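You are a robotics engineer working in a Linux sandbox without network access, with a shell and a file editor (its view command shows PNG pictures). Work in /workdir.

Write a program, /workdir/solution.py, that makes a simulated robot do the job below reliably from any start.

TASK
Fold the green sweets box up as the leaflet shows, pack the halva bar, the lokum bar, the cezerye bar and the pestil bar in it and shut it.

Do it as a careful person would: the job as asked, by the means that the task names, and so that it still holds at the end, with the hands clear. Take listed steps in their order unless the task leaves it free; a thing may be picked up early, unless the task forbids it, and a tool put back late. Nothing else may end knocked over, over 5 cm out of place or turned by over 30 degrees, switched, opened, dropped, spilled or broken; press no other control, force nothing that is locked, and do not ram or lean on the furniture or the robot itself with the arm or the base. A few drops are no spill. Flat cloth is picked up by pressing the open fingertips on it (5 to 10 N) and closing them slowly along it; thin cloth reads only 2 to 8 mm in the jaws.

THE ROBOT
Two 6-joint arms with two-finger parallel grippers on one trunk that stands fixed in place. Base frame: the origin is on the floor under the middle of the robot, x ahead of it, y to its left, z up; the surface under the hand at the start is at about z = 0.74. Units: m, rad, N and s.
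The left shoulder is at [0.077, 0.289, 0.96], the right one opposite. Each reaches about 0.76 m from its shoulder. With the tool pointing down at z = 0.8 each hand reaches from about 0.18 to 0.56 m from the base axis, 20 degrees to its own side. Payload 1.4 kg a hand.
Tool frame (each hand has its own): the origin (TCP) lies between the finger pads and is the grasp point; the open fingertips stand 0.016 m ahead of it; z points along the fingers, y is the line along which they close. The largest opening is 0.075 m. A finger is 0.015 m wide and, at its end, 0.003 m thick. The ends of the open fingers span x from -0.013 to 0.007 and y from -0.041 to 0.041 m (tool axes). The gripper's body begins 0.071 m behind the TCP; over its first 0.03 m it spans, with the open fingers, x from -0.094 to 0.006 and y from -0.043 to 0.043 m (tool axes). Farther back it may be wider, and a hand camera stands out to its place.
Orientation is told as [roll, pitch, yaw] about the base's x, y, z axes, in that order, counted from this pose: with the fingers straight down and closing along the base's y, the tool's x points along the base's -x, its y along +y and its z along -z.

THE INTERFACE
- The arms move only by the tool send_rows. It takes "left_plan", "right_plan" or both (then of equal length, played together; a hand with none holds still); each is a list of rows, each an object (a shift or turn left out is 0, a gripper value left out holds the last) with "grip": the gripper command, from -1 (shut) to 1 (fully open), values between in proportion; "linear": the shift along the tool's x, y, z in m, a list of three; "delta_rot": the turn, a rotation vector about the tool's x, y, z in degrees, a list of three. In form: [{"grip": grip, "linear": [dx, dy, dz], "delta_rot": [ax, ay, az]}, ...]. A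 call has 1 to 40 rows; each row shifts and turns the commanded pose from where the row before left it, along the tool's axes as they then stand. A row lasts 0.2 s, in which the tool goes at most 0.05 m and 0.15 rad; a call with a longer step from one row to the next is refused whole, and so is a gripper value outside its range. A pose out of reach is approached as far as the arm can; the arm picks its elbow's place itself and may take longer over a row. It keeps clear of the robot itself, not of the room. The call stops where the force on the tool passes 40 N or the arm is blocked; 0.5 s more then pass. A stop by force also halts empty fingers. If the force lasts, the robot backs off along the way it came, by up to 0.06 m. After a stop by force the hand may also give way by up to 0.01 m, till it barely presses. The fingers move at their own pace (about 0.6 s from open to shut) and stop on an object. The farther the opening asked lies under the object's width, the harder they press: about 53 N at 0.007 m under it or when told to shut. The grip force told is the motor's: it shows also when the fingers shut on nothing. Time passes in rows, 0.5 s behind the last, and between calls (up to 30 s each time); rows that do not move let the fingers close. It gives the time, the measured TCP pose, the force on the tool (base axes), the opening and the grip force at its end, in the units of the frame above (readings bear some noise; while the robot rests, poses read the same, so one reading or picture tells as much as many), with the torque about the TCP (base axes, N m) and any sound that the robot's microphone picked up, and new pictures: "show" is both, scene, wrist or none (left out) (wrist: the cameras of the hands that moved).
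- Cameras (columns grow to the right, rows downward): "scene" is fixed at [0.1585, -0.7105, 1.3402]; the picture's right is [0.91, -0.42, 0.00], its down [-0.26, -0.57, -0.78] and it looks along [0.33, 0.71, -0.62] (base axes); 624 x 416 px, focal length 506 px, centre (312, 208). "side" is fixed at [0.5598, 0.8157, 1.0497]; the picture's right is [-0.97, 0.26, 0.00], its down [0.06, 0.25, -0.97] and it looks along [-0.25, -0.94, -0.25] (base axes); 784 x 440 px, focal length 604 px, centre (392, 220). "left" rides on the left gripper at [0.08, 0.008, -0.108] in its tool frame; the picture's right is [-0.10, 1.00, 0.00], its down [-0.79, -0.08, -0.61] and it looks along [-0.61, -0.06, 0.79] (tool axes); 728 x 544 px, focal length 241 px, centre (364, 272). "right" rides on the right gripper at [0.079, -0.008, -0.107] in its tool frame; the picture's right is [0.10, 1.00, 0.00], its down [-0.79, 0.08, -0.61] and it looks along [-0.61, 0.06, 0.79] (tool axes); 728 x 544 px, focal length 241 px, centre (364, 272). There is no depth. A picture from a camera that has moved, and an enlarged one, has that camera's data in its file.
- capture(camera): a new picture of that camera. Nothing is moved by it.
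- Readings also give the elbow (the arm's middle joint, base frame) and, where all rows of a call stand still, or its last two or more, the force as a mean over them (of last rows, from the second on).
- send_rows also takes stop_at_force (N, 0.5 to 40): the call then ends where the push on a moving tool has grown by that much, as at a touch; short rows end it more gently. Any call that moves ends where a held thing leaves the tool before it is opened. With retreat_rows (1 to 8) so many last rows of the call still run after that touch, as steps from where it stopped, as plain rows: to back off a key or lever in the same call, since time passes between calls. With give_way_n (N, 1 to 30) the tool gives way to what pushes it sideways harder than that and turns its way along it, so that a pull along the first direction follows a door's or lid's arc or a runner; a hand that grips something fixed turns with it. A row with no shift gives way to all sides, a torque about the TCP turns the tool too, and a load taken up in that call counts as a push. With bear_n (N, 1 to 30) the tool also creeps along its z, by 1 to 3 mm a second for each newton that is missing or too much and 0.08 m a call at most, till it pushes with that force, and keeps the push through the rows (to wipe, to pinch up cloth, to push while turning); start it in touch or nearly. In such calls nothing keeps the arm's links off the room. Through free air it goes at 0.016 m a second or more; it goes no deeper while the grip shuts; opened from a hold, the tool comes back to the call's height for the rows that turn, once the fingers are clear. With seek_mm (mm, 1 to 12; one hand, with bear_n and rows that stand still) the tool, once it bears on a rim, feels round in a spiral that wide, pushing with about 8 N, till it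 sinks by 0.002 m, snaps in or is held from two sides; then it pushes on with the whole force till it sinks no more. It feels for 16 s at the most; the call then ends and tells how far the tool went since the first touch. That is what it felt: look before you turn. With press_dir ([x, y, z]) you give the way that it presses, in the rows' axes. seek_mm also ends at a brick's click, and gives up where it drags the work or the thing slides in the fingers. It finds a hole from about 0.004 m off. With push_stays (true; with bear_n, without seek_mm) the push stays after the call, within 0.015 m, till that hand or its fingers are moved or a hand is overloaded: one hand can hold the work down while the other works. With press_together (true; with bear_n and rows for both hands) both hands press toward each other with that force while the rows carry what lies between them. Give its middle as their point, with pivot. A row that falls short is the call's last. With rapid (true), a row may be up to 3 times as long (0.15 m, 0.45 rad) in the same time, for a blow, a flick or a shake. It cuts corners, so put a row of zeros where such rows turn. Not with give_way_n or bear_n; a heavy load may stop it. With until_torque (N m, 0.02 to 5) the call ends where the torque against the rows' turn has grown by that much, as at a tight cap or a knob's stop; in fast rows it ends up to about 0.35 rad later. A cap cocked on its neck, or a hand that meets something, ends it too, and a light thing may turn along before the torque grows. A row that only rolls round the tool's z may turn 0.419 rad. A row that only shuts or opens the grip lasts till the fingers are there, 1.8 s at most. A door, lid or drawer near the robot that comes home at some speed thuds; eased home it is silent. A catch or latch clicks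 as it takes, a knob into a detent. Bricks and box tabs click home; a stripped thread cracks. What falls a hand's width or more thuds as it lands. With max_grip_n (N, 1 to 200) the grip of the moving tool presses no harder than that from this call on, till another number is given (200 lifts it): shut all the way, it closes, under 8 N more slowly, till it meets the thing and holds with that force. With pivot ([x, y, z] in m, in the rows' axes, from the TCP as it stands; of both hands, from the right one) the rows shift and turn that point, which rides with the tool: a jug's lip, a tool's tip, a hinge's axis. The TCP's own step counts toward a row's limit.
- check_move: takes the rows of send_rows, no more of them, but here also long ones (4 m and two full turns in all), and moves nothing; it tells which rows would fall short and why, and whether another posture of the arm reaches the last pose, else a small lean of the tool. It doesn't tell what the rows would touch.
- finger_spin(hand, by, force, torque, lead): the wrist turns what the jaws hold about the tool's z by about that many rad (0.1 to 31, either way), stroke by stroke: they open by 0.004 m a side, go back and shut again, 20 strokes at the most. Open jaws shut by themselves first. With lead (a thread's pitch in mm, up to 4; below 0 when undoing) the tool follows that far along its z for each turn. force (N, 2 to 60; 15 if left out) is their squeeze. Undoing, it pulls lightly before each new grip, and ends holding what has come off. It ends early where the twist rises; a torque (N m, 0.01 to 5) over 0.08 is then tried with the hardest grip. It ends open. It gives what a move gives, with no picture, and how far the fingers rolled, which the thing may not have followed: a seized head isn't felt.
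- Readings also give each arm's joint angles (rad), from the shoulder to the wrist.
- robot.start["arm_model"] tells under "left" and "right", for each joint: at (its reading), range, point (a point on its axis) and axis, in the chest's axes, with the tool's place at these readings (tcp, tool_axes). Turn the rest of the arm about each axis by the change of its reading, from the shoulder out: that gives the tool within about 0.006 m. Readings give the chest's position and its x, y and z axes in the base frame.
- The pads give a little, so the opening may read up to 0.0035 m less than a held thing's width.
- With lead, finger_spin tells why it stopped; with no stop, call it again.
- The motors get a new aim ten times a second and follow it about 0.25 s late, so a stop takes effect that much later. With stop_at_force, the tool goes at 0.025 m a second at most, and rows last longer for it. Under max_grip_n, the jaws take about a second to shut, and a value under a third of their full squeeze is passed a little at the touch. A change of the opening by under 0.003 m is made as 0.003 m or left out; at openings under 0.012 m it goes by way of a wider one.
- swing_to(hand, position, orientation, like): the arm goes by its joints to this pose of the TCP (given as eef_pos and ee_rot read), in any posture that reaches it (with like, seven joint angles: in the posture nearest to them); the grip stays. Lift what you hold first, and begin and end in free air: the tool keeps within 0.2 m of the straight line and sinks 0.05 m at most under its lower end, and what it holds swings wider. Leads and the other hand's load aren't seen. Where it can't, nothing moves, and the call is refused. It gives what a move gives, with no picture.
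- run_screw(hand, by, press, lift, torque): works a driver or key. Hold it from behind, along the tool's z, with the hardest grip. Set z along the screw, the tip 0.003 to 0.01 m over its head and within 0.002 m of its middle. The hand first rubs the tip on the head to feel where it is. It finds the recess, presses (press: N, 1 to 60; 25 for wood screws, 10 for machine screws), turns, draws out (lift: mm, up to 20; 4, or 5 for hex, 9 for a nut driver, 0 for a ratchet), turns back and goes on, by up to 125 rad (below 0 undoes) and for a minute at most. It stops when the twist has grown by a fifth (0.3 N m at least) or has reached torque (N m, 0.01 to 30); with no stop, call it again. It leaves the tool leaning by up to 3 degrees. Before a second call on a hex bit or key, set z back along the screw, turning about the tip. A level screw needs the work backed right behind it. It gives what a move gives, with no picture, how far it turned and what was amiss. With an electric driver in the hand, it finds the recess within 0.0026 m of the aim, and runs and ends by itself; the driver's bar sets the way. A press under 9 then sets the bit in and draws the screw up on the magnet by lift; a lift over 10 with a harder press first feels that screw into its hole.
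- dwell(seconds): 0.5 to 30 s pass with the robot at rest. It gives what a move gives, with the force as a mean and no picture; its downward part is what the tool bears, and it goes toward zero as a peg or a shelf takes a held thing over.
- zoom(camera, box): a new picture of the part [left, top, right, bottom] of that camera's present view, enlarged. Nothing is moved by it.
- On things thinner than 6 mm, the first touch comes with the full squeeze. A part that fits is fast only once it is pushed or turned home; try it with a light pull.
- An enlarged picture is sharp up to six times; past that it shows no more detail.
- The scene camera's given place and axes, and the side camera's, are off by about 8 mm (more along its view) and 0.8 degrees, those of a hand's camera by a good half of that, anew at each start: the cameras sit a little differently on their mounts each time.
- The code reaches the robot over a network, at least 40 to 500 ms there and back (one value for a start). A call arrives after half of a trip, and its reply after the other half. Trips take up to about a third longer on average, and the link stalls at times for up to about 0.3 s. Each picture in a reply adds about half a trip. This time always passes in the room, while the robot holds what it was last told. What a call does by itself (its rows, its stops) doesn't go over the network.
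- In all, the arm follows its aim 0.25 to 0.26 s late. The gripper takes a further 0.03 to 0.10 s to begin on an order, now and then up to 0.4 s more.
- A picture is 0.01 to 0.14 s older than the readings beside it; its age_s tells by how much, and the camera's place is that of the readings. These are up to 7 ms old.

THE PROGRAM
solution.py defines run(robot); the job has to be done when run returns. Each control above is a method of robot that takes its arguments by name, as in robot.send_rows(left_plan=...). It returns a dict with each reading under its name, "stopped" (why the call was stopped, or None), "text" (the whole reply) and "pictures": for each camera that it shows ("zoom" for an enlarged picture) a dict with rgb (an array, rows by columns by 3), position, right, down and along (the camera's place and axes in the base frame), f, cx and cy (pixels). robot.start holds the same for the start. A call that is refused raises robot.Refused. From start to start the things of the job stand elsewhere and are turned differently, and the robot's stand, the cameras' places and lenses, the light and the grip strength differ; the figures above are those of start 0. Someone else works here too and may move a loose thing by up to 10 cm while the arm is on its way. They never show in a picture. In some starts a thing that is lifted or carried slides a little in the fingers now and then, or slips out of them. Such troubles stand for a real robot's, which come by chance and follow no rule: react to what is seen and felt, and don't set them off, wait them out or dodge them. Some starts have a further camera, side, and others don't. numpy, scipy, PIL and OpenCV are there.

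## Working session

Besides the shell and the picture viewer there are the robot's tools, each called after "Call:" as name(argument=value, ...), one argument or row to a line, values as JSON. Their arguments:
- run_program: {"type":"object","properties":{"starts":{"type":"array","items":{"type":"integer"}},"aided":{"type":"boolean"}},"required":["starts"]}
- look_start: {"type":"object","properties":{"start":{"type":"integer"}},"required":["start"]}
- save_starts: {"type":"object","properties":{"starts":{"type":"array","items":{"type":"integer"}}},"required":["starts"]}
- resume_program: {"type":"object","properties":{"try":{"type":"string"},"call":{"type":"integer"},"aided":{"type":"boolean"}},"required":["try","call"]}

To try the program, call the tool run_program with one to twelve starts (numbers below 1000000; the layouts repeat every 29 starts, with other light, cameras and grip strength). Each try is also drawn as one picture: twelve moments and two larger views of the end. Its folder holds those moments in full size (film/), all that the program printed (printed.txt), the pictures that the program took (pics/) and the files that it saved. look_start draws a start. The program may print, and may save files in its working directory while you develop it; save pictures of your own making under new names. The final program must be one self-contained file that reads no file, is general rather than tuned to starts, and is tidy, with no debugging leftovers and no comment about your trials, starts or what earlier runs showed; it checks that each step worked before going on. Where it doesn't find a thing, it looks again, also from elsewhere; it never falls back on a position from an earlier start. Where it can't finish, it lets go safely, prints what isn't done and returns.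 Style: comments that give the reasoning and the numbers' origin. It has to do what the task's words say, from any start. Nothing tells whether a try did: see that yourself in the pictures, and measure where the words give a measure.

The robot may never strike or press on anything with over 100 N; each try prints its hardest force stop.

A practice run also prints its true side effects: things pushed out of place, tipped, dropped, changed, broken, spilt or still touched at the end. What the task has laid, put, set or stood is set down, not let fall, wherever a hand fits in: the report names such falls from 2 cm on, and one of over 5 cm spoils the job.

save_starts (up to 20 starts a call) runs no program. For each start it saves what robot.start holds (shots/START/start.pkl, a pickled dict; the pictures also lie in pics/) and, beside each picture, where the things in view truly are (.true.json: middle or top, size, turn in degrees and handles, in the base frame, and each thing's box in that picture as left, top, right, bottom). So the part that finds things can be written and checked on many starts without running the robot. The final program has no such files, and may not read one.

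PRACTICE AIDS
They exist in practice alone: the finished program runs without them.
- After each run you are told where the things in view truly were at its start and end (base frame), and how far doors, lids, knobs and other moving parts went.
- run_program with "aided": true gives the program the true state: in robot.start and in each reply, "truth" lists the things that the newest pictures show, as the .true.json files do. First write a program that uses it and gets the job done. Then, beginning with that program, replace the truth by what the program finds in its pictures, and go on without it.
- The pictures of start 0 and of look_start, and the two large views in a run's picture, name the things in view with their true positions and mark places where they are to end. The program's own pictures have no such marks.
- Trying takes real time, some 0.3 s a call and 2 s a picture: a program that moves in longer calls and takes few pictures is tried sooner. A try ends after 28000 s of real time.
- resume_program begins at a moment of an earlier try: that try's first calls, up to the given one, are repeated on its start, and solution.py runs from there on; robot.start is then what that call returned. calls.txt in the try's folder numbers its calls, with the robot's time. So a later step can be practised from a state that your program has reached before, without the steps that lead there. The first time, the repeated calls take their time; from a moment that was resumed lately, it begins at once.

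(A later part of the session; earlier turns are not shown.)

```bash
cd /workdir && cat dev/kin.py dev/core.py dev/eye.py
```

```text
# ---------------------------------------------------------------- arm kinematics
JOINTS = [0, 1, 3, 4, 5, 6]
class Chain:
    """The six turning joints of one arm, from robot.start['arm_model']."""
    def __init__(self, start, hand):
        m = start['arm_model'][hand]
        chest = np.array(start['chest position'], float)
        self.q0 = np.array(m['at'])[JOINTS]
        self.lo, self.hi = np.array(m['range'])[JOINTS].T
        self.point = np.array(m['point'])[JOINTS] + chest
        self.axis = np.array(m['axis'])[JOINTS]
        self.axis /= np.linalg.norm(self.axis, axis=1, keepdims=True)
        self.tcp = np.array(m['tcp']) + chest
        self.R = Rot.from_matrix(np.array(m['tool_axes']).T).as_matrix()
        # With all joints at zero the arm stands upright, which gives the link lengths.
        p, R, points, axes = self.links(np.zeros(6))
        wrist = np.array([points[5, 0], points[4, 1], points[4, 2]])
        self.side = np.sign(axes[0, 2])
        self.foot, self.shoulder, self.wrist = points[0], points[1], (wrist - p) @ R
        fore = points[3] - points[2]
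        self.lengths = points[2, 2] - points[1, 2], np.hypot(fore[0], fore[2]), wrist[2] - points[3, 2]
        self.crook = np.arctan2(fore[0], fore[2])
    def links(self, q):
        """The tool's place and axes, and a point on each joint's axis and that axis, for (arrays of) joint angles."""
        R, t, points, axes = np.tile(np.eye(3), q.shape[:-1] + (1, 1)), np.zeros(q.shape[:-1] + (3,)), [], []
        for j, (p, a) in enumerate(zip(self.point, self.axis)):
            points.append(R @ p + t)
            axes.append(R @ a)
            Q = axis_turn(a, (q - self.q0)[..., j, None, None])
            R, t = R @ Q, t + apply(R, p - Q @ p)
        return R @ self.tcp + t, R @ self.R, np.stack(points, -2), np.stack(axes, -2)
    def fk(self, q):
        return self.links(q)[:2]
    def jac(self, q):
        p, R, points, axes = self.links(q)
        return p, R, np.concatenate([np.cross(axes, p[..., None, :] - points), axes], -1).swapaxes(-1, -2)
    def loaded(self, q, push):
        """The command at which the soft joints, standing at q, exert a force and torque."""
        return q + apply(self.jac(q)[2].swapaxes(-1, -2), push) / STIFF
    def ik(self, p, R):
        """Joint angles for (arrays of) poses in closed form, the room to the nearest joint limit or
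        to a stretched elbow (rad, below 0: out of reach), and elbow, wrist hinge and wrist."""
        upper, fore, hand = self.lengths
        wrist = p + R @ self.wrist
        d = wrist - self.foot
        yaw = np.arctan2(d[..., 1], d[..., 0])
        out = np.stack([np.cos(yaw), np.sin(yaw), 0 * yaw], -1)
        across, up = np.cross(UP, out), 0 * out + UP
        def dot(a, b):
            return np.sum(a * b, -1)
        def ray(angle):
            return np.sin(angle)[..., None] * out + np.cos(angle)[..., None] * up
        x, y, z = R[..., 0], R[..., 1], R[..., 2]
        pitch = np.arctan2(dot(z, out), z[..., 2]) % (2 * np.pi)
        q5 = np.arccos(np.clip(self.side * dot(z, across), -1, 1))
        q6 = np.arctan2(-self.side * dot(y, ray(pitch + np.pi / 2)), dot(x, ray(pitch + np.pi / 2)))
        hinge = wrist - hand * ray(pitch)
        shoulder = self.foot * [1, 1, 0] + (self.shoulder[0] - self.foot[0]) * out + self.shoulder[2] * up
        a, b = dot(hinge - shoulder, out), (hinge - shoulder)[..., 2]
        cos = (a * a + b * b - upper ** 2 - fore ** 2) / (2 * upper * fore)
        bend = np.arccos(np.clip(cos, -1, 1))
        q2 = np.arctan2(a, b) - np.arctan2(fore * np.sin(bend), upper + fore * np.cos(bend))
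        q3 = bend - self.crook
        q = np.stack([self.side * yaw, q2, q3, pitch - q2 - q3, q5, q6], -1)
        room = np.minimum(np.minimum(q - self.lo, self.hi - q).min(-1), np.minimum(bend - 0.35, 4 * (0.94 - cos) + 0.1))
        room = np.minimum(room, np.sin(q5) - 0.35)
        return q, room, np.stack([shoulder + upper * ray(q2), hinge, wrist, wrist - 0.07 * ray(pitch + np.pi / 2), shoulder,
                                  hinge - 0.19 * ray(q2 + q3)], -2)
UP = np.array([0.0, 0.0, 1.0])
STIFF = np.array([80., 80., 80., 10., 10., 10.])

# ---------------------------------------------------------------- shapes for keeping clear
def _finger_balls():
    """Balls (x, y from the pad, z, radius; mm) that fill one finger, a triangular plate."""
    balls = []
    for z, x0, x1, r in ((14.6, -4, 4.8, 1.4), (11, -7.5, 4.8, 1.7), (6, -11.5, 4.8, 2.2), (0, -16, 4.5, 2.8), (-8, -22, 4.5, 3.6),
                         (-17, -29, 4.5, 4.5), (-28, -38, 4, 6), (-41, -50, 2, 9), (-58, -80, -1, 14)):
        for x in np.linspace(x0, x1, int((x1 - x0) / (1.6 * r + 4)) + 2):
            balls.append((x, r + 0.05 * (16 - z), z, r))
    return balls + [(x, 26, -66, 10) for x in (-84, -60, -36, -14, 2)]
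FINGER = np.array(_finger_balls()) / 1000
PALM = np.array([(x, y, -88, 19) for x in (-80, -56, -32, -8) for y in (-30, 0, 30)]
                + [(-44, 0, z, 32) for z in (-110, -135, -160, -185)] + [(-82, 0, -112, 20)]
                + [(x, 0, -126, 8) for x in (0, 20, 40, 60)] + [(90, 0, -120, 21)]) / 1000

def hand_balls(opening):
    f = FINGER + [0, opening / 2, 0, 0]
    return np.r_[f, f * [1, -1, 1, 1], PALM]

NO_LOAD = np.tile(PALM[12], (3, 1))

def arm_balls(p, R, joints, opening, load=NO_LOAD):
    """Centres (poses x balls x 3) and radii of the hand, what it carries, the wrist and the forearm."""
    b = np.r_[hand_balls(opening), load]
    elbow, hinge, wrist, motor, shoulder, kink = joints.transpose(1, 0, 2)
    arm = np.stack([wrist, (wrist + motor) / 2, motor, (motor + hinge) / 2] + [hinge + u * (kink - hinge) for u in (0, 0.25, 0.5, 0.75, 1)]
                   + [(kink + elbow) / 2] + [elbow + u * (shoulder - elbow) for u in (0, 0.2, 0.4, 0.6)], 1)
    return np.concatenate([p[:, None] + b[:, :3] @ R.transpose(0, 2, 1), arm], 1), np.r_[b[:, 3], ARM_RADII]

def block_gap(centres, radii, block):
    """Distance of each ball from a block given by its middle, axes and half sizes."""
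    middle, R, half = block
    d = np.abs((centres - middle) @ R) - half
    return np.linalg.norm(np.maximum(d, 0), axis=-1) + np.minimum(d.max(-1), 0) - radii

def ball_gap(a, ra, b, rb):
    """Least distance between two sets of balls, for each pose."""
    d2 = np.sum(a * a, -1)[:, :, None] + np.sum(b * b, -1)[:, None] - 2 * a @ b.transpose(0, 2, 1)
    return (np.sqrt(np.maximum(d2, 0)) - ra[:, None] - rb).min((1, 2))
def block(middle, half, R=np.eye(3)):
    return np.array(middle, float), R, np.array(half, float)
TRUNK = {'plate': block((0, 0, 0.835), (0.155, 0.45, 0.048)), 'column': block((0, 0, 0.4), (0.137, 0.16, 0.4)), 'post': block((0, 0, 1.2), (0.04, 0.04, 0.35)),
         'left': block((0.07, 0.3, 0.94), (0.06, 0.06, 0.07)), 'right': block((0.07, -0.3, 0.94), (0.06, 0.06, 0.07))}
ARM_RADII = np.array([36, 36, 41, 42, 51, 46, 46, 50, 54, 58, 62, 54, 50, 50]) / 1000
ARM_BALLS = len(ARM_RADII)
# ---------------------------------------------------------------- hands
HANDS = ('left', 'right')
TABLE = 0.74
TIP = np.array([0.0, 0.0, 0.016])
PEAK = np.array([0.006, 0.0, 0.0155])
OPEN = 0.075

def carried(pose, before, after):
    """Poses that have moved with the box."""
    Q = after.R @ before.R.T
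    return after.pos + (pose[0] - before.pos) @ Q.T, Q @ pose[1]

class Key:
    """One step of a hand, for one variant or an array of them: the true pose, the jaws' opening, the state of the
    box then, and the force and torque that the hand exerts. `loads` lists (force, tool point at which it acts)."""
    def __init__(self, p, R, opening=0.0, box=None, loads=(), ask=None):
        self.p, self.R, self.opening, self.box = p, R, opening, box
        self.ask = opening if ask is None else ask
        self.cost = 0.0
        self.into = None          # the way into a panel that resists with an unknown force
        self.rise = 0.0           # how steeply the finger has to rise with that panel's edge
        self.grip = None          # the force that the jaws are to be limited to from here on
        self.least = 0.0          # the opening under which the jaws have missed what they should hold
        self.push = np.zeros(p.shape[:-1] + (6,))
        for force, point in loads:
            self.push[..., :3] += force
            self.push[..., 3:] += np.cross(apply(R, point), force)
    def one(self):
        key = Key(self.p[0], self.R[0], self.opening, self.box, ask=self.ask)
        key.push, key.into, key.rise, key.least, key.grip = self.push[0], self.into, self.rise, self.least, self.grip
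        return key
    def plus(self, force):
        key = Key(self.p, self.R, self.opening, self.box, [(force, TIP)], self.ask)
        key.push += self.push
        return key
    def carried(self, before, after):
        """The same step when the box is at another place."""
        key = Key(*carried((self.p, self.R), before, after), self.opening, after.with_(self.box.ang), ask=self.ask)
        key.push = (self.push.reshape(-1, 3) @ before.R @ after.R.T).reshape(self.push.shape)
        return key
    def off(self, shift, opening=None, box=None):
        """The same pose, shifted and without load."""
        return Key(self.p + shift, self.R, self.opening if opening is None else opening, box or self.box)

class Hand:
    load = NO_LOAD                    # balls round what it carries, in tool axes
    def __init__(self, start, name):
        self.name, self.chain = name, Chain(start, name)
        self.q = self.chain.q0.copy()
        self.slack = np.zeros(6)      # side of the gear play that each joint rests on, -1 to 1
        self.read(start)
        self.cmd = self.q.copy()      # joint angles of the commanded pose
        self.sense = np.zeros(6)      # side of the friction band that the command is on
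        self.band = np.array([[-6, -25, -26, -14, -10, -11], [6, 25, 10, 17, 10, 11]]) / 1000
        self.aim = self.q.copy()      # joint angles wanted at the end of the last move
        self.push = np.zeros(6)       # force and torque about the TCP that it is to exert
        self.opening = OPEN
        self.holds = None             # the panel that it presses on the table
        self.err = np.zeros(24)
    def read(self, r):
        self.stands_at(np.array(r[self.name + '_eef_pos'], float), rot_of(r[self.name + '_ee_rot']), np.array(r[self.name + '_joint angles'], float)[JOINTS])
        self.force = np.array(r[self.name + '_ft_force'], float)
        self.width = float(r[self.name + '_grip_width'])
    def stands_at(self, p_read, R_read, q):
        """The pose is told more finely than the joint angles, so these are fitted to it."""
        self.p_read, self.R_read = p_read, R_read
        p, R, J = self.chain.jac(q)
        q = q + np.linalg.solve(J.T @ J + 1e-5 * np.eye(6), J.T @ np.r_[p_read - p, lg(R_read @ R.T)])
        self.travel = np.abs(q - self.q)
        self.slack = np.clip(self.slack + (q - self.q) / 0.012, -1, 1)
        self.q = q
    def true(self, q=None, err=None, slack=None):
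        q = self.q if q is None else q
        e = self.err if err is None else err
        slack = self.slack if slack is None else slack
        p, R = self.chain.fk(q + e[:6] + e[6:12] * slack)
        return p + e[12:15] + R @ e[18:21], rv(e[15:18]) @ R
    def camera(self, err=None):
        e = self.err if err is None else err
        p, R = self.true(err=e)
        Q = rv(e[21:24])
        return p + R @ (PEAK + Q @ (self.eye[0] - PEAK)), R @ Q @ self.eye[1]
    def key(self, q=None):
        s = Key(*self.true(q), self.width, ask=self.opening)
        s.push = self.push
        return s
    def tip(self, point=TIP):
        p, R = self.true()
        return p + R @ point
    def solve(self, p, R, slack):
        """Joint readings at which the hand truly has this pose."""
        e = self.err
        shift = e[:6] + e[6:12] * slack
        q, room, _ = self.chain.ik(p - e[12:15] - R @ e[18:21], rv(-e[15:18]) @ R)
        return q - shift, room
    def command(self, q, sense, push):
        lo, hi = self.band
        q = self.chain.loaded(q, push) if np.any(push) else q
        return np.clip(q + (lo + hi) / 2 + sense * (hi - lo) / 2, self.chain.lo + 0.01, self.chain.hi - 0.01)
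    def told(self, p, R, push):
        """Roughly the pose that is commanded when the hand truly has this one."""
        return self.chain.fk(self.command(self.solve(p, R, 0)[0], 0, push))
    def learn(self, before):
        """A move against next to no force shows how far each joint trails its command."""
        miss = self.aim - self.q
        for j in np.flatnonzero((np.abs(self.sense) == 1) & (((self.q - before) * self.sense > 0.004) | (miss * self.sense > 0))):
            self.band[int(self.sense[j] > 0), j] += 0.5 * np.clip(miss[j], -0.012, 0.012)
        middle, half = np.clip(self.band.mean(0), -0.04, 0.04), np.clip((self.band[1] - self.band[0]) / 2, 0.002, 0.05)
        self.band = np.array([middle - half, middle + half])
    def follow(self, poses, pushes):
        """Commands that lead the hand through true poses, each a friction band ahead of the joints."""
        out, slack = [], self.slack.copy()
        if not np.any(self.push):
            self.aim = self.q
        for i, (p, R) in enumerate(poses):
            q, room = self.solve(p, R, slack)
            if room < 0:
                note('out of reach', self.name, np.round(p, 3), round(room, 3))
            slack = np.clip(slack + (q - self.aim) / 0.012, -1, 1)
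            self.sense = np.clip(self.sense + (q - self.aim) / 0.002, -1, 1)
            self.aim = q
            self.push = np.array(pushes[i], float)
            out.append(self.command(q, self.sense, self.push))
        return out
    def rows(self, commands):
        out = []
        for q in commands:
            (p0, Ra), (p1, Rb) = self.chain.fk(self.cmd), self.chain.fk(q)
            w = lg(Ra.T @ Rb)
            n = int(max(np.linalg.norm(p1 - p0) / 0.049, np.linalg.norm(w) / 0.148)) + 1
            for i in range(n):
                out.append({'linear': ((Ra @ rv(w * i / n)).T @ (p1 - p0) / n).tolist(), 'delta_rot': np.degrees(w / n).tolist()})
            self.cmd = q
        return out

def between(a, b, point=TIP, step=0.02, turn=6.0, least=1):
    """Poses from a (left out) to b that move the given tool point along a straight line."""
    (pa, Ra), (pb, Rb) = a, b
    ta, tb, w = pa + Ra @ point, pb + Rb @ point, lg(Rb @ Ra.T)
    n = max(least, int(max(np.linalg.norm(tb - ta) / step, np.degrees(np.linalg.norm(w)) / turn)) + 1)
    out = []
    for u in np.arange(1, n + 1) / n:
        R = rv(u * w) @ Ra
        out.append((ta + u * (tb - ta) - R @ point, R))
    return out

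def pose_at(P, R, point=TIP):
    return np.asarray(P, float) - R @ point, R

FINE = (0.012, 0.006, 0.003, 0.002, 0.0015)      # how far from its expected place an edge is sought, round by round
WIDE = (0.03, 0.02) + FINE
class World:
    """The robot and one Kalman filter over the box, both arms' errors and the fixed cameras' errors."""
    NB = 4 + len(HINGES)
    def __init__(self, robot):
        self.robot, self.last = robot, robot.start
        self.hands = {h: Hand(robot.start, h) for h in HANDS}
        self.fixed = {c: View(p) for c, p in robot.start['pictures'].items() if c not in HANDS}
        self.cam_err = {c: np.zeros(6) for c in self.fixed}
        sd = [0.05, 0.05, 0.002, 0.3] + [0.002] * len(HINGES)
        self.slot = {}
        for h, hand in self.hands.items():
            v = View(robot.start['pictures'][h])
            hand.eye = hand.mount = (v.pos - hand.p_read) @ hand.R_read, hand.R_read.T @ v.R
            self.slot[h] = slice(len(sd), len(sd) + 24)
            sd += [0.015, 0.015, 0.02, 0.035, 0.035, 0.035] + [0.004, 0.003, 0.003, 0.008, 0.008, 0.012] + LOCAL_SD + [0.004] * 3 + [0.007] * 3
        for c in self.fixed:
            self.slot[c] = slice(len(sd), len(sd) + 6)
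            sd += [0.01] * 3 + [0.012] * 3
        self.P = np.diag(np.square(sd))
        self.cameras = [*HANDS, *self.fixed]
        self.box, self.table = None, None
        self.things = {}              # blocks round the leaflet and the bars that lie outside the box
        self.packed = {}              # the place across the box (mm) of each bar in it
        self.clicks, self.slipped = 0, False
        self.tries = Counter()        # how often each step has been tried
        self.whim = 0.0               # how much chance counts in the choice of a stroke
    def took(self, r):
        self.last = r
        for h, hand in self.hands.items():
            hand.read(r)
            keep = np.exp(-np.linalg.norm(hand.travel) / 0.6)
            k = np.arange(12, 18) + self.slot[h].start
            hand.err[12:18] *= keep
            self.P[k] *= keep
            self.P[:, k] *= keep
            self.P[k, k] += (1 - keep ** 2) * np.square(LOCAL_SD)
        return r
    def play(self, commands, opening=None, rest=2, **options):
        plans = {h: self.hands[h].rows(c) for h, c in commands.items()}
        for h, w in (opening or {}).items():
            w = np.atleast_1d(w)
            self.hands[h].opening = w[-1]
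            plans[h] = plans.get(h) or [{} for _ in w]
            for i, width in enumerate(w):
                plans[h][i * len(plans[h]) // len(w)]['grip'] = float(np.clip(2 * width / OPEN - 1, -1, 1))
        n = max(map(len, plans.values())) + rest
        for i in range(0, n, 40):
            part = {h + '_plan': [dict(row) for row in (p + [{'linear': [0, 0, 0]}] * n)[i:min(n, i + 40)]] for h, p in plans.items()}
            r = self.took(self.robot.send_rows(**part, **options))
            if any(w in r['text'] for w in ('click','thud','crack')): note('SOUND',[l for l in r['text'].split('\n') if any(w in l for w in ('click','thud','crack'))],[k for k in r if 'sound' in k])
            self.clicks += r['text'].count('click')
            self.slipped = 'left the tool' in (r['stopped'] or '')
            # A row that falls short does no harm if the arm catches up by the last one.
            short = ' '.join(re.findall(r'out of reach[^:]*: row ([\d ]+)', r['text'])).split()
            if short: note('SHORT', [l[-120:] for l in r['text'].split('\n') if 'reach' in l])
            if r['stopped'] or str(min(n - i, 40)) in short:
                note('STOP', r['stopped'] and r['stopped'][:70], [r[h + '_ft_force'] for h in HANDS])
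                # A stop makes the measured poses the commanded ones, so a hand that holds the box down has to press anew.
                for h, hand in self.hands.items():
                    if r['stopped'] or h in plans:
                        push, hand.cmd, hand.aim, hand.push = hand.push, hand.q.copy(), hand.q.copy(), np.zeros(6)
                        if hand.holds and h not in plans and self.slipped:
                            self.took(self.robot.send_rows(**{h + '_plan': hand.rows(hand.follow([hand.true()] * 2, [push / 2, push]))}))
                return False
        return True
    def shift_state(self, dx):
        b = self.box
        self.box = Box(b.pos + dx[:3], axis_turn((0, 0, 1), dx[3]) @ b.R, {n: b.ang[n] + np.degrees(d) for n, d in zip(HINGES, dx[4:])})
        for h, hand in self.hands.items():
            hand.err += dx[self.slot[h]]
        for c in self.fixed:
            self.cam_err[c] += dx[self.slot[c]]
    def loosen(self, shift, turn, creases=0.0):
        """The box may have shifted (m) and turned, and its creases may have moved (degrees), by about this much."""
        self.P[:self.NB, :self.NB] += np.diag(np.square(np.r_[shift, shift, 0, np.radians(turn), np.radians(creases) * np.ones(len(HINGES))]))
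    def place_view(self, camera, pic):
        """The view at its corrected place, and how that place depends on the filter's state."""
        v = View(pic)
        H = np.zeros((6, len(self.P)))
        if camera in self.hands:
            hand = self.hands[camera]
            R = v.R @ hand.mount[1].T
            hand.stands_at(v.pos - R @ hand.mount[0], R, hand.q)
            v.pos, v.R = hand.camera()
            for j in range(24):
                p, R = hand.camera(hand.err + 1e-5 * np.eye(24)[j])
                H[:, self.slot[camera].start + j] = np.r_[p - v.pos, lg(R @ v.R.T)] / 1e-5
            v.noise = [0.0003] * 3 + [0.002] * 3
        else:
            e = self.cam_err[camera]
            v.pos, v.R = self.fixed[camera].pos + e[:3], rv(e[3:]) @ self.fixed[camera].R
            H[:, self.slot[camera]] = np.eye(6)
            v.noise = [0.0003] * 3 + [0.0002] * 3
        v.H, v.camera = H, camera
        balls = [shape_of(self, h) for h in HANDS]
        v.balls = np.concatenate([b[0][0] for b in balls]), np.concatenate([b[2] for b in balls])
        return v
    def trial(self, views, guesses, reaches=FINE, moved=0.0):
        """The state fitted to pictures from the best of some guesses at the box, which may have `moved` that far unseen."""
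        P = self.P + np.diag(np.square(np.r_[moved, moved, 0, 5 * moved, np.zeros(len(self.P) - 4)]))
        H = np.vstack([np.eye(self.NB, len(P))] + [v.H for v in views])
        S = H @ P @ H.T + np.diag(np.square([1e-5] * self.NB + sum((v.noise for v in views), [])))
        fits = [(box, *fit(box, [copy.copy(v) for v in views], S, reaches)) for box in guesses]
        box, z, S_after, good, seen = max(fits, key=lambda f: f[3].sum() - 0.3 * f[4].sum() + 4 * (f is fits[0]))
        K = P @ H.T @ np.linalg.inv(S)
        return SimpleNamespace(box=box, z=z, step=K @ z, P=P - K @ (S - S_after) @ K.T, good=good, seen=seen,
                               score=good.sum() - 0.3 * seen.sum(), share=good.sum() / max(seen.sum(), 60))
    def accept(self, trial, views):
        self.box, self.P = trial.box, (trial.P + trial.P.T) / 2
        self.shift_state(trial.step)
        for v, d in zip(views, trial.z[self.NB:].reshape(-1, 6)):
            v.pos, v.R = v.pos + d[:3], rv(d[3:]) @ v.R
LOCAL_SD = [0.0015] * 3 + [0.006] * 3

def fit(box, views, prior, reaches):
    """The step of the box's pose, its creases and each camera's pose that makes the outlines match."""
    nb = World.NB
    x = np.zeros(len(prior))
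    stiffness = np.linalg.inv(prior)
    first = [(v.pos.copy(), v.R.copy()) for v in views]
    def place(x):
        for i, (v, (p, R)) in enumerate(zip(views, first)):
            d = x[nb + 6 * i:nb + 6 * i + 6]
            v.pos, v.R = p + d[:3], rv(d[3:]) @ R
        return Box(box.pos + x[:3], axis_turn((0, 0, 1), x[3]) @ box.R, {n: box.ang[n] + np.degrees(d) for n, d in zip(HINGES, x[4:])})
    for reach in reaches:
        b = place(x)
        Rs, ts = b.frames()
        rs, Js, ws, noises, panels, seen = [], [], [], [], [], []
        for i, v in enumerate(views):
            e = visible_edges(b, v)
            off, w = find_edges(v, e, reach)
            m = w > 0
            k, scale = E_PANEL[e['k'][m]], e['scale'][m]
            P = ts[k] + np.einsum('nij,nj->ni', Rs[k], e['flat'][m])
            q, n = (P - v.pos) @ v.R, e['normal'][m]
            g = np.c_[n, -np.sum(n * q[:, :2], 1) / q[:, 2]] @ v.R.T    # metres across the edge per metre of the point
            J = np.zeros((len(P), len(x)))
            J[:, :3], J[:, 3] = g, np.cross(P - b.pos, g)[:, 2]
            for j, name in enumerate(HINGES):
                R, t = Rs[j + 1], ts[j + 1]
                J[:, 4 + j] = RIDES[j + 1, k] * (np.cross(P - t - R @ PANELS[name]['pivot'], g) @ (R @ PANELS[name]['axis']))
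            J[:, nb + 6 * i:nb + 6 * i + 6] = -np.c_[g, np.cross(P - v.pos, g)]
            rs.append(-off[m] / scale), Js.append(J), ws.append(w[m]), noises.append(np.hypot(0.0005, 0.7 / scale))
            panels.append(k), seen.append(E_PANEL[e['k']])
        r, J, weight, noise, panel, seen = map(np.concatenate, (rs, Js, ws, noises, panels, seen))
        dx = np.zeros(len(x))
        for width in (reach, reach / 2, reach / 4, reach / 4):
            c = np.maximum(width, noise)
            w = 0.5 * weight / (1 + ((r + J @ dx) / c) ** 2) ** 2 / c ** 2
            A = J.T @ (J * w[:, None]) + stiffness
            dx = -np.linalg.solve(A, J.T @ (w * r) + stiffness @ x)
        x += dx
    good = np.abs(r + J @ dx) < 1.5 * noise
    return x, np.linalg.inv(A), np.bincount(panel[good], minlength=len(NAMES)), np.bincount(seen, minlength=len(NAMES))

def _rides():
    M = np.eye(len(NAMES))
    for i, n in enumerate(NAMES[1:], 1):
        M[:, i] += M[:, NAMES.index(PANELS[n]['parent'])]
    return M
RIDES = _rides()   # RIDES[a, b] is 1 where panel b moves with crease a

# ---------------------------------------------------------------- where each hand's camera sits
def _finger_outline():
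    """Points (tool axes, y from the pad) round the end of a finger, as its own camera sees it."""
    line = np.array([(-18.5, 0, 0.2), (-9.1, 0, 10.2), (-5.3, 0, 15.5), (5.5, 0, 15.7), (6, 2.7, 15.3), (6, 6.9, -9.5), (6, 11, -19.5)]) / 1000
    parts = [(a + u * (b - a), b - a) for a, b, n in zip(line, line[1:], (6, 4, 8, 4, 16, 6)) for u in (np.arange(n) + 0.5) / n]
    return map(np.array, zip(*parts))
OUTLINE, OUTLINE_DIR = _finger_outline()

def pick(image, uv):
    uv = uv.astype(np.float32)
    return cv2.remap(image, uv[..., 0], uv[..., 1], cv2.INTER_LINEAR, borderMode=cv2.BORDER_REPLICATE)

def find_eye(hand, pic):
    """The camera's place on the hand that makes both fingertips match the picture, and the worse tip's match (0 to 1)."""
    v = View(pic)
    v.pos, v.R = hand.mount
    rgb = cv2.GaussianBlur(v.rgb.astype(np.float32), (0, 0), 0.7)
    fingers = []
    for s in (-1, 1):
        P = (OUTLINE + [0, hand.width / 2, 0]) * [1, s, 1]
        t = v.project(P + 0.01 * OUTLINE_DIR * [1, s, 1])[0] - v.project(P)[0]
        inside = np.array([(-0.012, s * (hand.width / 2 + y), -0.025) for y in np.linspace(-0.004, 0.016, 15)])
        colours = pick(rgb, v.project(inside[None])[0])[0]
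        d = np.log((rgb + 12) / (np.median(colours[np.argsort(np.ptp(colours, axis=1))[:7]], 0) + 12))
        # The finger is dark grey: whatever has a colour, or is much brighter, isn't finger.
        other_colour = np.tanh(3 * np.ptp(d, axis=2) + 0.7 * np.maximum(d.mean(2) - 0.2, 0))
        fingers.append((P, s * np.c_[t[:, 1], -t[:, 0]] / np.linalg.norm(t, axis=1, keepdims=True), other_colour))
    shift = np.zeros(3)
    for span, count in ((0.012, 19), (0.002, 9), (0.002, 9), (0.0005, 7)):
        coarse = span > 0.01
        shifts = shift + (np.array(grid(*[np.linspace(-span, span, count)] * 3)).T * [1, 1, 2]) @ v.R.T
        gap = v.f * (0.009 if coarse else 0.003)
        scores = []
        for P, normal, image in fingers:
            uv = v.project(P - shifts[:, None])[0]
            step = pick(image if coarse else rgb, uv + gap * normal) - pick(image if coarse else rgb, uv - gap * normal)
            scores.append((step if coarse else np.sqrt(np.linalg.norm(step, axis=-1))).mean(1))
        k = np.argmax(scores[0] + scores[1])
        shift, match = shifts[k], min(s[k] for s in scores) if coarse else match
    return v.pos + shift, match
```

```bash
cd /workdir && cat dev/plan.py
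```

```text
# ---------------------------------------------------------------- choosing poses and ways
class Trouble(Exception):
    """A step that can't be done as planned."""

def other(h):
    return HANDS[h == 'left']

def panel_blocks(box):
    """A thin block for each panel that stands off the table."""
    out = {}
    for name, R, t in zip(NAMES, *box.frames()):
        ring = PANELS[name]['outline']
        lo, hi = ring.min(0), ring.max(0)
        if (ring @ R[2, :2] + t[2]).max() > box.pos[2] + 0.003:
            out[name] = t + R[:, :2] @ (lo + hi) / 2, R, np.r_[(hi - lo) / 2, CARD / 2]
    return out

def shape_of(W, h, keys=None):
    """The balls of an arm at these keys, or as it stands: true centres, commanded centres and radii."""
    hand, true, told = W.hands[h], [], []
    for s in keys or [hand.key()]:
        p, R = map(np.array, zip((s.p, s.R), hand.told(s.p, s.R, s.push) if keys else hand.chain.fk(hand.cmd)))
        c, r = arm_balls(p, R, hand.chain.ik(p, R)[2], s.opening, hand.load)
        true.append(c[0]), told.append(c[1])
    return np.array(true), np.array(told), r
NOBODY = [], [], None

def eased(x):
    return np.minimum(x, 1 + 0.1 * (np.minimum(x, 4) - 1))

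DEPTH = np.r_[TIP[2] - hand_balls(0)[:, 2], [1] * (len(NO_LOAD) + ARM_BALLS)]     # of each ball behind the fingertips
MARGIN = np.clip(0.003 + 0.1 * DEPTH, 0, 0.012)                  # grows from the tips, whose place is known best
SOME = (DEPTH > 0.06) | (np.arange(len(DEPTH)) % 3 == 0)

def clearance(c, r, blocks, touching=(), table=True):
    """For each pose, the least gap of its balls from the table and the blocks, in margins."""
    depth = DEPTH[:len(r)]
    gap = np.where((depth > 0.02) & table, c[..., 2] - r - TABLE - CARD, 1)
    low, high = c.min((0, 1)) - 0.09, c.max((0, 1)) + 0.09
    for name, b in blocks.items():
        size = np.abs(b[1]) @ b[2]
        if np.all(b[0] + size > low) and np.all(b[0] - size < high):
            gap = np.minimum(gap, np.where(depth > 0.045 if name in touching else True, block_gap(c, r, b), 1))
    return eased((gap / MARGIN[:len(r)]).min(1))

def ease(W, h, p, R, opening, box=None, mate=None, touching=(), floor=-1.0, push=0.0):
    """How well each pose suits: 1 and more is roomy, under 0 it is out of reach or meets something.
    The fingers may meet the panels and things named in `touching`; poses under `floor` aren't worked out further."""
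    hand = W.hands[h]
    mate = shape_of(W, other(h)) if mate is None else mate
    trunk = {name: b for name, b in TRUNK.items() if name != h}
    score = np.full(len(p), 2.0)
    # The true pose must clear the room; the commanded one, which the robot checks itself, must clear the robot.
    for told in (0, 1):
        k = np.flatnonzero(score > floor)
        pk, Rk = hand.told(p[k], R[k], np.broadcast_to(push, (len(p), 6))[k]) if told else (p[k], R[k])
        _, room, joints = hand.chain.ik(pk, Rk)
        score[k] = np.minimum(score[k], eased((room + 0.02) / 0.05 if told else (room - 0.03) / 0.2))
        m = score[k] > floor
        if not m.any():
            break
        k, (c, r) = k[m], arm_balls(pk[m], Rk[m], joints[m], opening, hand.load)
        if told:
            score[k] = np.minimum(score[k], clearance(c, r + 0.004, trunk, table=False))
        else:
            score[k] = np.minimum(score[k], clearance(c, r, {**trunk, **W.things, **panel_blocks(box or W.box)}, touching))
        for one in mate[told]:
            m = score[k] > floor
            if m.any():
                gap = ball_gap(c[m][:, SOME], r[SOME], one[None, SOME], mate[2][SOME])
                score[k[m]] = np.minimum(score[k[m]], eased((gap - 0.005 * told) / 0.012))
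    return score

JOINT_REACH = np.array([1, 1, 1, 0.7, 0.6, 0.35])   # how far a joint's turn moves the hand, roughly
def dense(qs, step=0.025):
    out = [qs[0][None]]
    for a, b in zip(qs, qs[1:]):
        n = int(np.max(np.abs(b - a) * JOINT_REACH) / step) + 1
        out.append(a + (b - a) * np.arange(1, n + 1)[:, None] / n)
    return np.concatenate(out)

def find_way(W, h, goal, opening, mate=None):
    """Joint waypoints from where the hand is to a pose, or None: the shortest clear way over a lazily checked roadmap."""
    hand = W.hands[h]
    chain, start = hand.chain, hand.true(hand.aim)
    ends = np.array([chain.ik(*start)[0], chain.ik(*goal)[0]])
    def worth(qs):
        return ease(W, h, *chain.fk(qs), opening, mate=mate)
    at_ends = worth(ends)
    def clear(qs):
        # Near its two ends the way need not be better than they are.
        away = np.abs((qs[:, None] - ends) * JOINT_REACH).max(2)
        return worth(qs) >= np.minimum(0.9, (at_ends - 0.25 + 6 * away).min(1))
    if at_ends[1] < -0.5:
        return None
    if clear(dense(ends)).all():
        return ends
    nodes = [ends]
    for p, R in (start, goal):
        back = RNG.uniform(0.01, 0.14, (50, 1)) * (RNG.uniform(0, 1, (50, 1)) * (UP + R[:, 2]) - R[:, 2] + RNG.normal(0, 0.25, (50, 3)))
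        nodes.append(chain.ik(p + back, np.tile(R, (50, 1, 1)))[0])
    u = RNG.uniform(0, 1, (200, 1))
    nodes.append(u * ends[0] + (1 - u) * ends[1] + RNG.normal(0, 1, (200, 6)) * [0.35, 0.3, 0.3, 0.25, 0.25, 0.4] + [-0.15, -0.2, 0, 0, 0, 0])
    nodes = np.concatenate(nodes)
    nodes = np.r_[ends, nodes[2:][clear(nodes[2:]) & np.all((nodes[2:] > chain.lo) & (nodes[2:] < chain.hi), 1)]]
    # Long hops are dear, as they are less likely to be clear.
    length = np.linalg.norm((nodes[:, None] - nodes) * JOINT_REACH, axis=2) ** 1.3 + 0.05
    checked = set()
    for _ in range(150):
        dist, before = dijkstra(length, indices=0, return_predecessors=True)
        if np.isinf(dist[1]):
            break
        way = [1]
        while way[-1]:
            way.append(before[way[-1]])
        for a, b in zip(way, way[1:]):
            if (a, b) not in checked:
                if not clear(dense(nodes[[a, b]])).all():
                    length[a, b] = length[b, a] = 0
                    break
                checked.add((a, b))
        else:
            return nodes[way[::-1]]
    return None

def follow_way(W, h, way, opening):
    hand = W.hands[h]
    qs = dense(way, 0.08)[1:]
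    before = hand.q.copy()
    if abs(opening - hand.opening) > 0.002 and hand.load is NO_LOAD:
        W.play({}, {h: opening})
    if not W.play({h: hand.follow(list(zip(*hand.chain.fk(qs))), np.zeros((len(qs), 6)))}, rest=3):
        raise Trouble('the way was blocked')
    if np.linalg.norm(hand.tip() - hand.key(hand.aim).p - hand.key(hand.aim).R @ TIP) > 0.018:
        # So far off in free air, the robot's commanded pose isn't the one kept here.
        note('RESYNC', h, mm(hand.tip() - hand.key(hand.aim).p - hand.key(hand.aim).R @ TIP))
        hand.cmd = hand.command(hand.q, hand.sense, 0)
    else:
        hand.learn(before)

def travel(W, h, goal, opening):
    """Go to a pose through free air; the other hand makes room if it must."""
    let_go(W, h)
    way = find_way(W, h, goal, opening)
    if way is None:
        park(W, other(h), shape_of(W, h, [Key(*goal, opening)]))
        way = find_way(W, h, goal, opening)
    if way is None:
        raise Trouble('no clear way')
    follow_way(W, h, way, opening)

def move(W, h, keys, step=0.008, chunk=3, **options):
    """Straight lines through the keys. Where the hand has no load it goes a few rows at a time, making up for its lag."""
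    hand = W.hands[h]
    a, rows = hand.key(hand.aim), []
    for b in keys:
        part = between((a.p, a.R), (b.p, b.R), step=step, least=int(abs(b.ask - a.ask) / 0.02) + 1)
        for j, pose in enumerate(part):
            u = (j + 1) / len(part)
            rows.append((pose, a.push + u * (b.push - a.push), a.ask + u * (b.ask - a.ask) if b.ask and a.ask else b.ask))
        a = b
    while rows:
        free = not np.any(rows[0][1])
        n = next((i for i, row in enumerate(rows) if np.any(row[1]) == free or free and i == chunk), len(rows))
        (poses, pushes, widths), rows, before = zip(*rows[:n]), rows[n:], hand.q
        learns = free and not np.any(hand.push)
        if not W.play({h: hand.follow(poses, pushes)}, {h: widths}, rest=1, **options):
            return False
        if learns:
            hand.learn(before)
    return True

def drive(W, h, keys, most=9.0, keep=False, **options):
    """Go through keys that push a panel, adding as much force as it takes to keep up with them."""
    hand, behind = W.hands[h], 0.0
    extra = hand.push[:3] * keep
    for key in keys:
        for _ in range(5):
            # A panel's edge is as much lower as the finger lags, and the tip must stay under it.
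            step = key.plus(extra + 0.01 * UP)
            step.p = key.p - UP * np.clip(behind, 0, 0.008) * key.rise
            hand.aim = hand.q
            if not move(W, h, [step], **options) and not W.slipped:
                return False
            lag = step.p + key.R @ TIP - hand.tip()
            behind = lag @ key.into
            if behind < -0.016:
                return False
            extra = extra + 200 * lag     # the arm gives about 1 mm to 0.25 N
            extra -= min(extra @ key.into, 0) * key.into
            hardest = np.linalg.norm(extra) > most
            extra *= most / max(most, np.linalg.norm(extra))
            if behind < 0.0035 or hardest:
                break
    return True

def settle(W, h, key, within=0.0015):
    """Repeat a key until the fingertips are there."""
    for _ in range(3):
        if np.linalg.norm(W.hands[h].tip() - key.p - key.R @ TIP) < within:
            break
        move(W, h, [key])

def let_go(W, h):
    """Take a pressing hand off the card: straight up, or it drags the box along."""
    hand = W.hands[h]
    if hand.holds:
        p, R = hand.true(hand.aim)
        hand.holds = None
        move(W, h, [Key(p + d, R, hand.opening) for d in (0.002 * UP, 0.008 * UP, 0.012 * UP - 0.015 * R[:, 2])])
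        W.loosen(0.002, 1)

def leaning(lean, toward, spin):
    """Tool axes with the hand leaning by `lean` toward the bearing `toward`, camera first at bearing `spin` (degrees)."""
    lean, toward, spin = np.broadcast_arrays(*map(np.radians, (lean, toward, spin)))
    axis = np.stack([-np.sin(toward), np.cos(toward), 0 * toward], -1)
    return rv(axis * lean[..., None]) @ rv((spin - np.pi)[..., None] * UP) @ R0

def grid(*ranges):
    return [g.ravel() for g in np.meshgrid(*ranges, indexing='ij')]

def lowest_corner(R, opening=0.0):
    """The point of the fingertips that meets a level surface first."""
    down = -R[..., 2, :]
    return np.stack([0.0005 + 0.0055 * np.clip(down[..., 0] * 10, -1, 1), (opening / 2 + 0.0023) * np.clip(down[..., 1] * 10, -1, 1), 0 * down[..., 0] + TIP[2]], -1)

def park(W, h, mate=NOBODY):
    """Take a hand out of the way, on its own side and clear of where the other will be (`mate`)."""
    let_go(W, h)
    s, opening = 1 if h == 'left' else -1, W.hands[h].opening
    for x, y, z in ((0.30, 0.30, 0.93), (0.30, 0.40, 0.95), (0.26, 0.48, 0.97), (0.32, 0.24, 1.0)):
        p, R = np.array([x, s * y, z]), leaning(15, 180 + s * (y - 0.36) * 300, 180 + s * (y - 0.36) * 300)
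        way = find_way(W, h, (p, R), opening) if ease(W, h, p[None], R[None], opening, mate=mate)[0] > 1 else None
        if way is not None:
            return follow_way(W, h, way, opening)
    raise Trouble('no way back')
```

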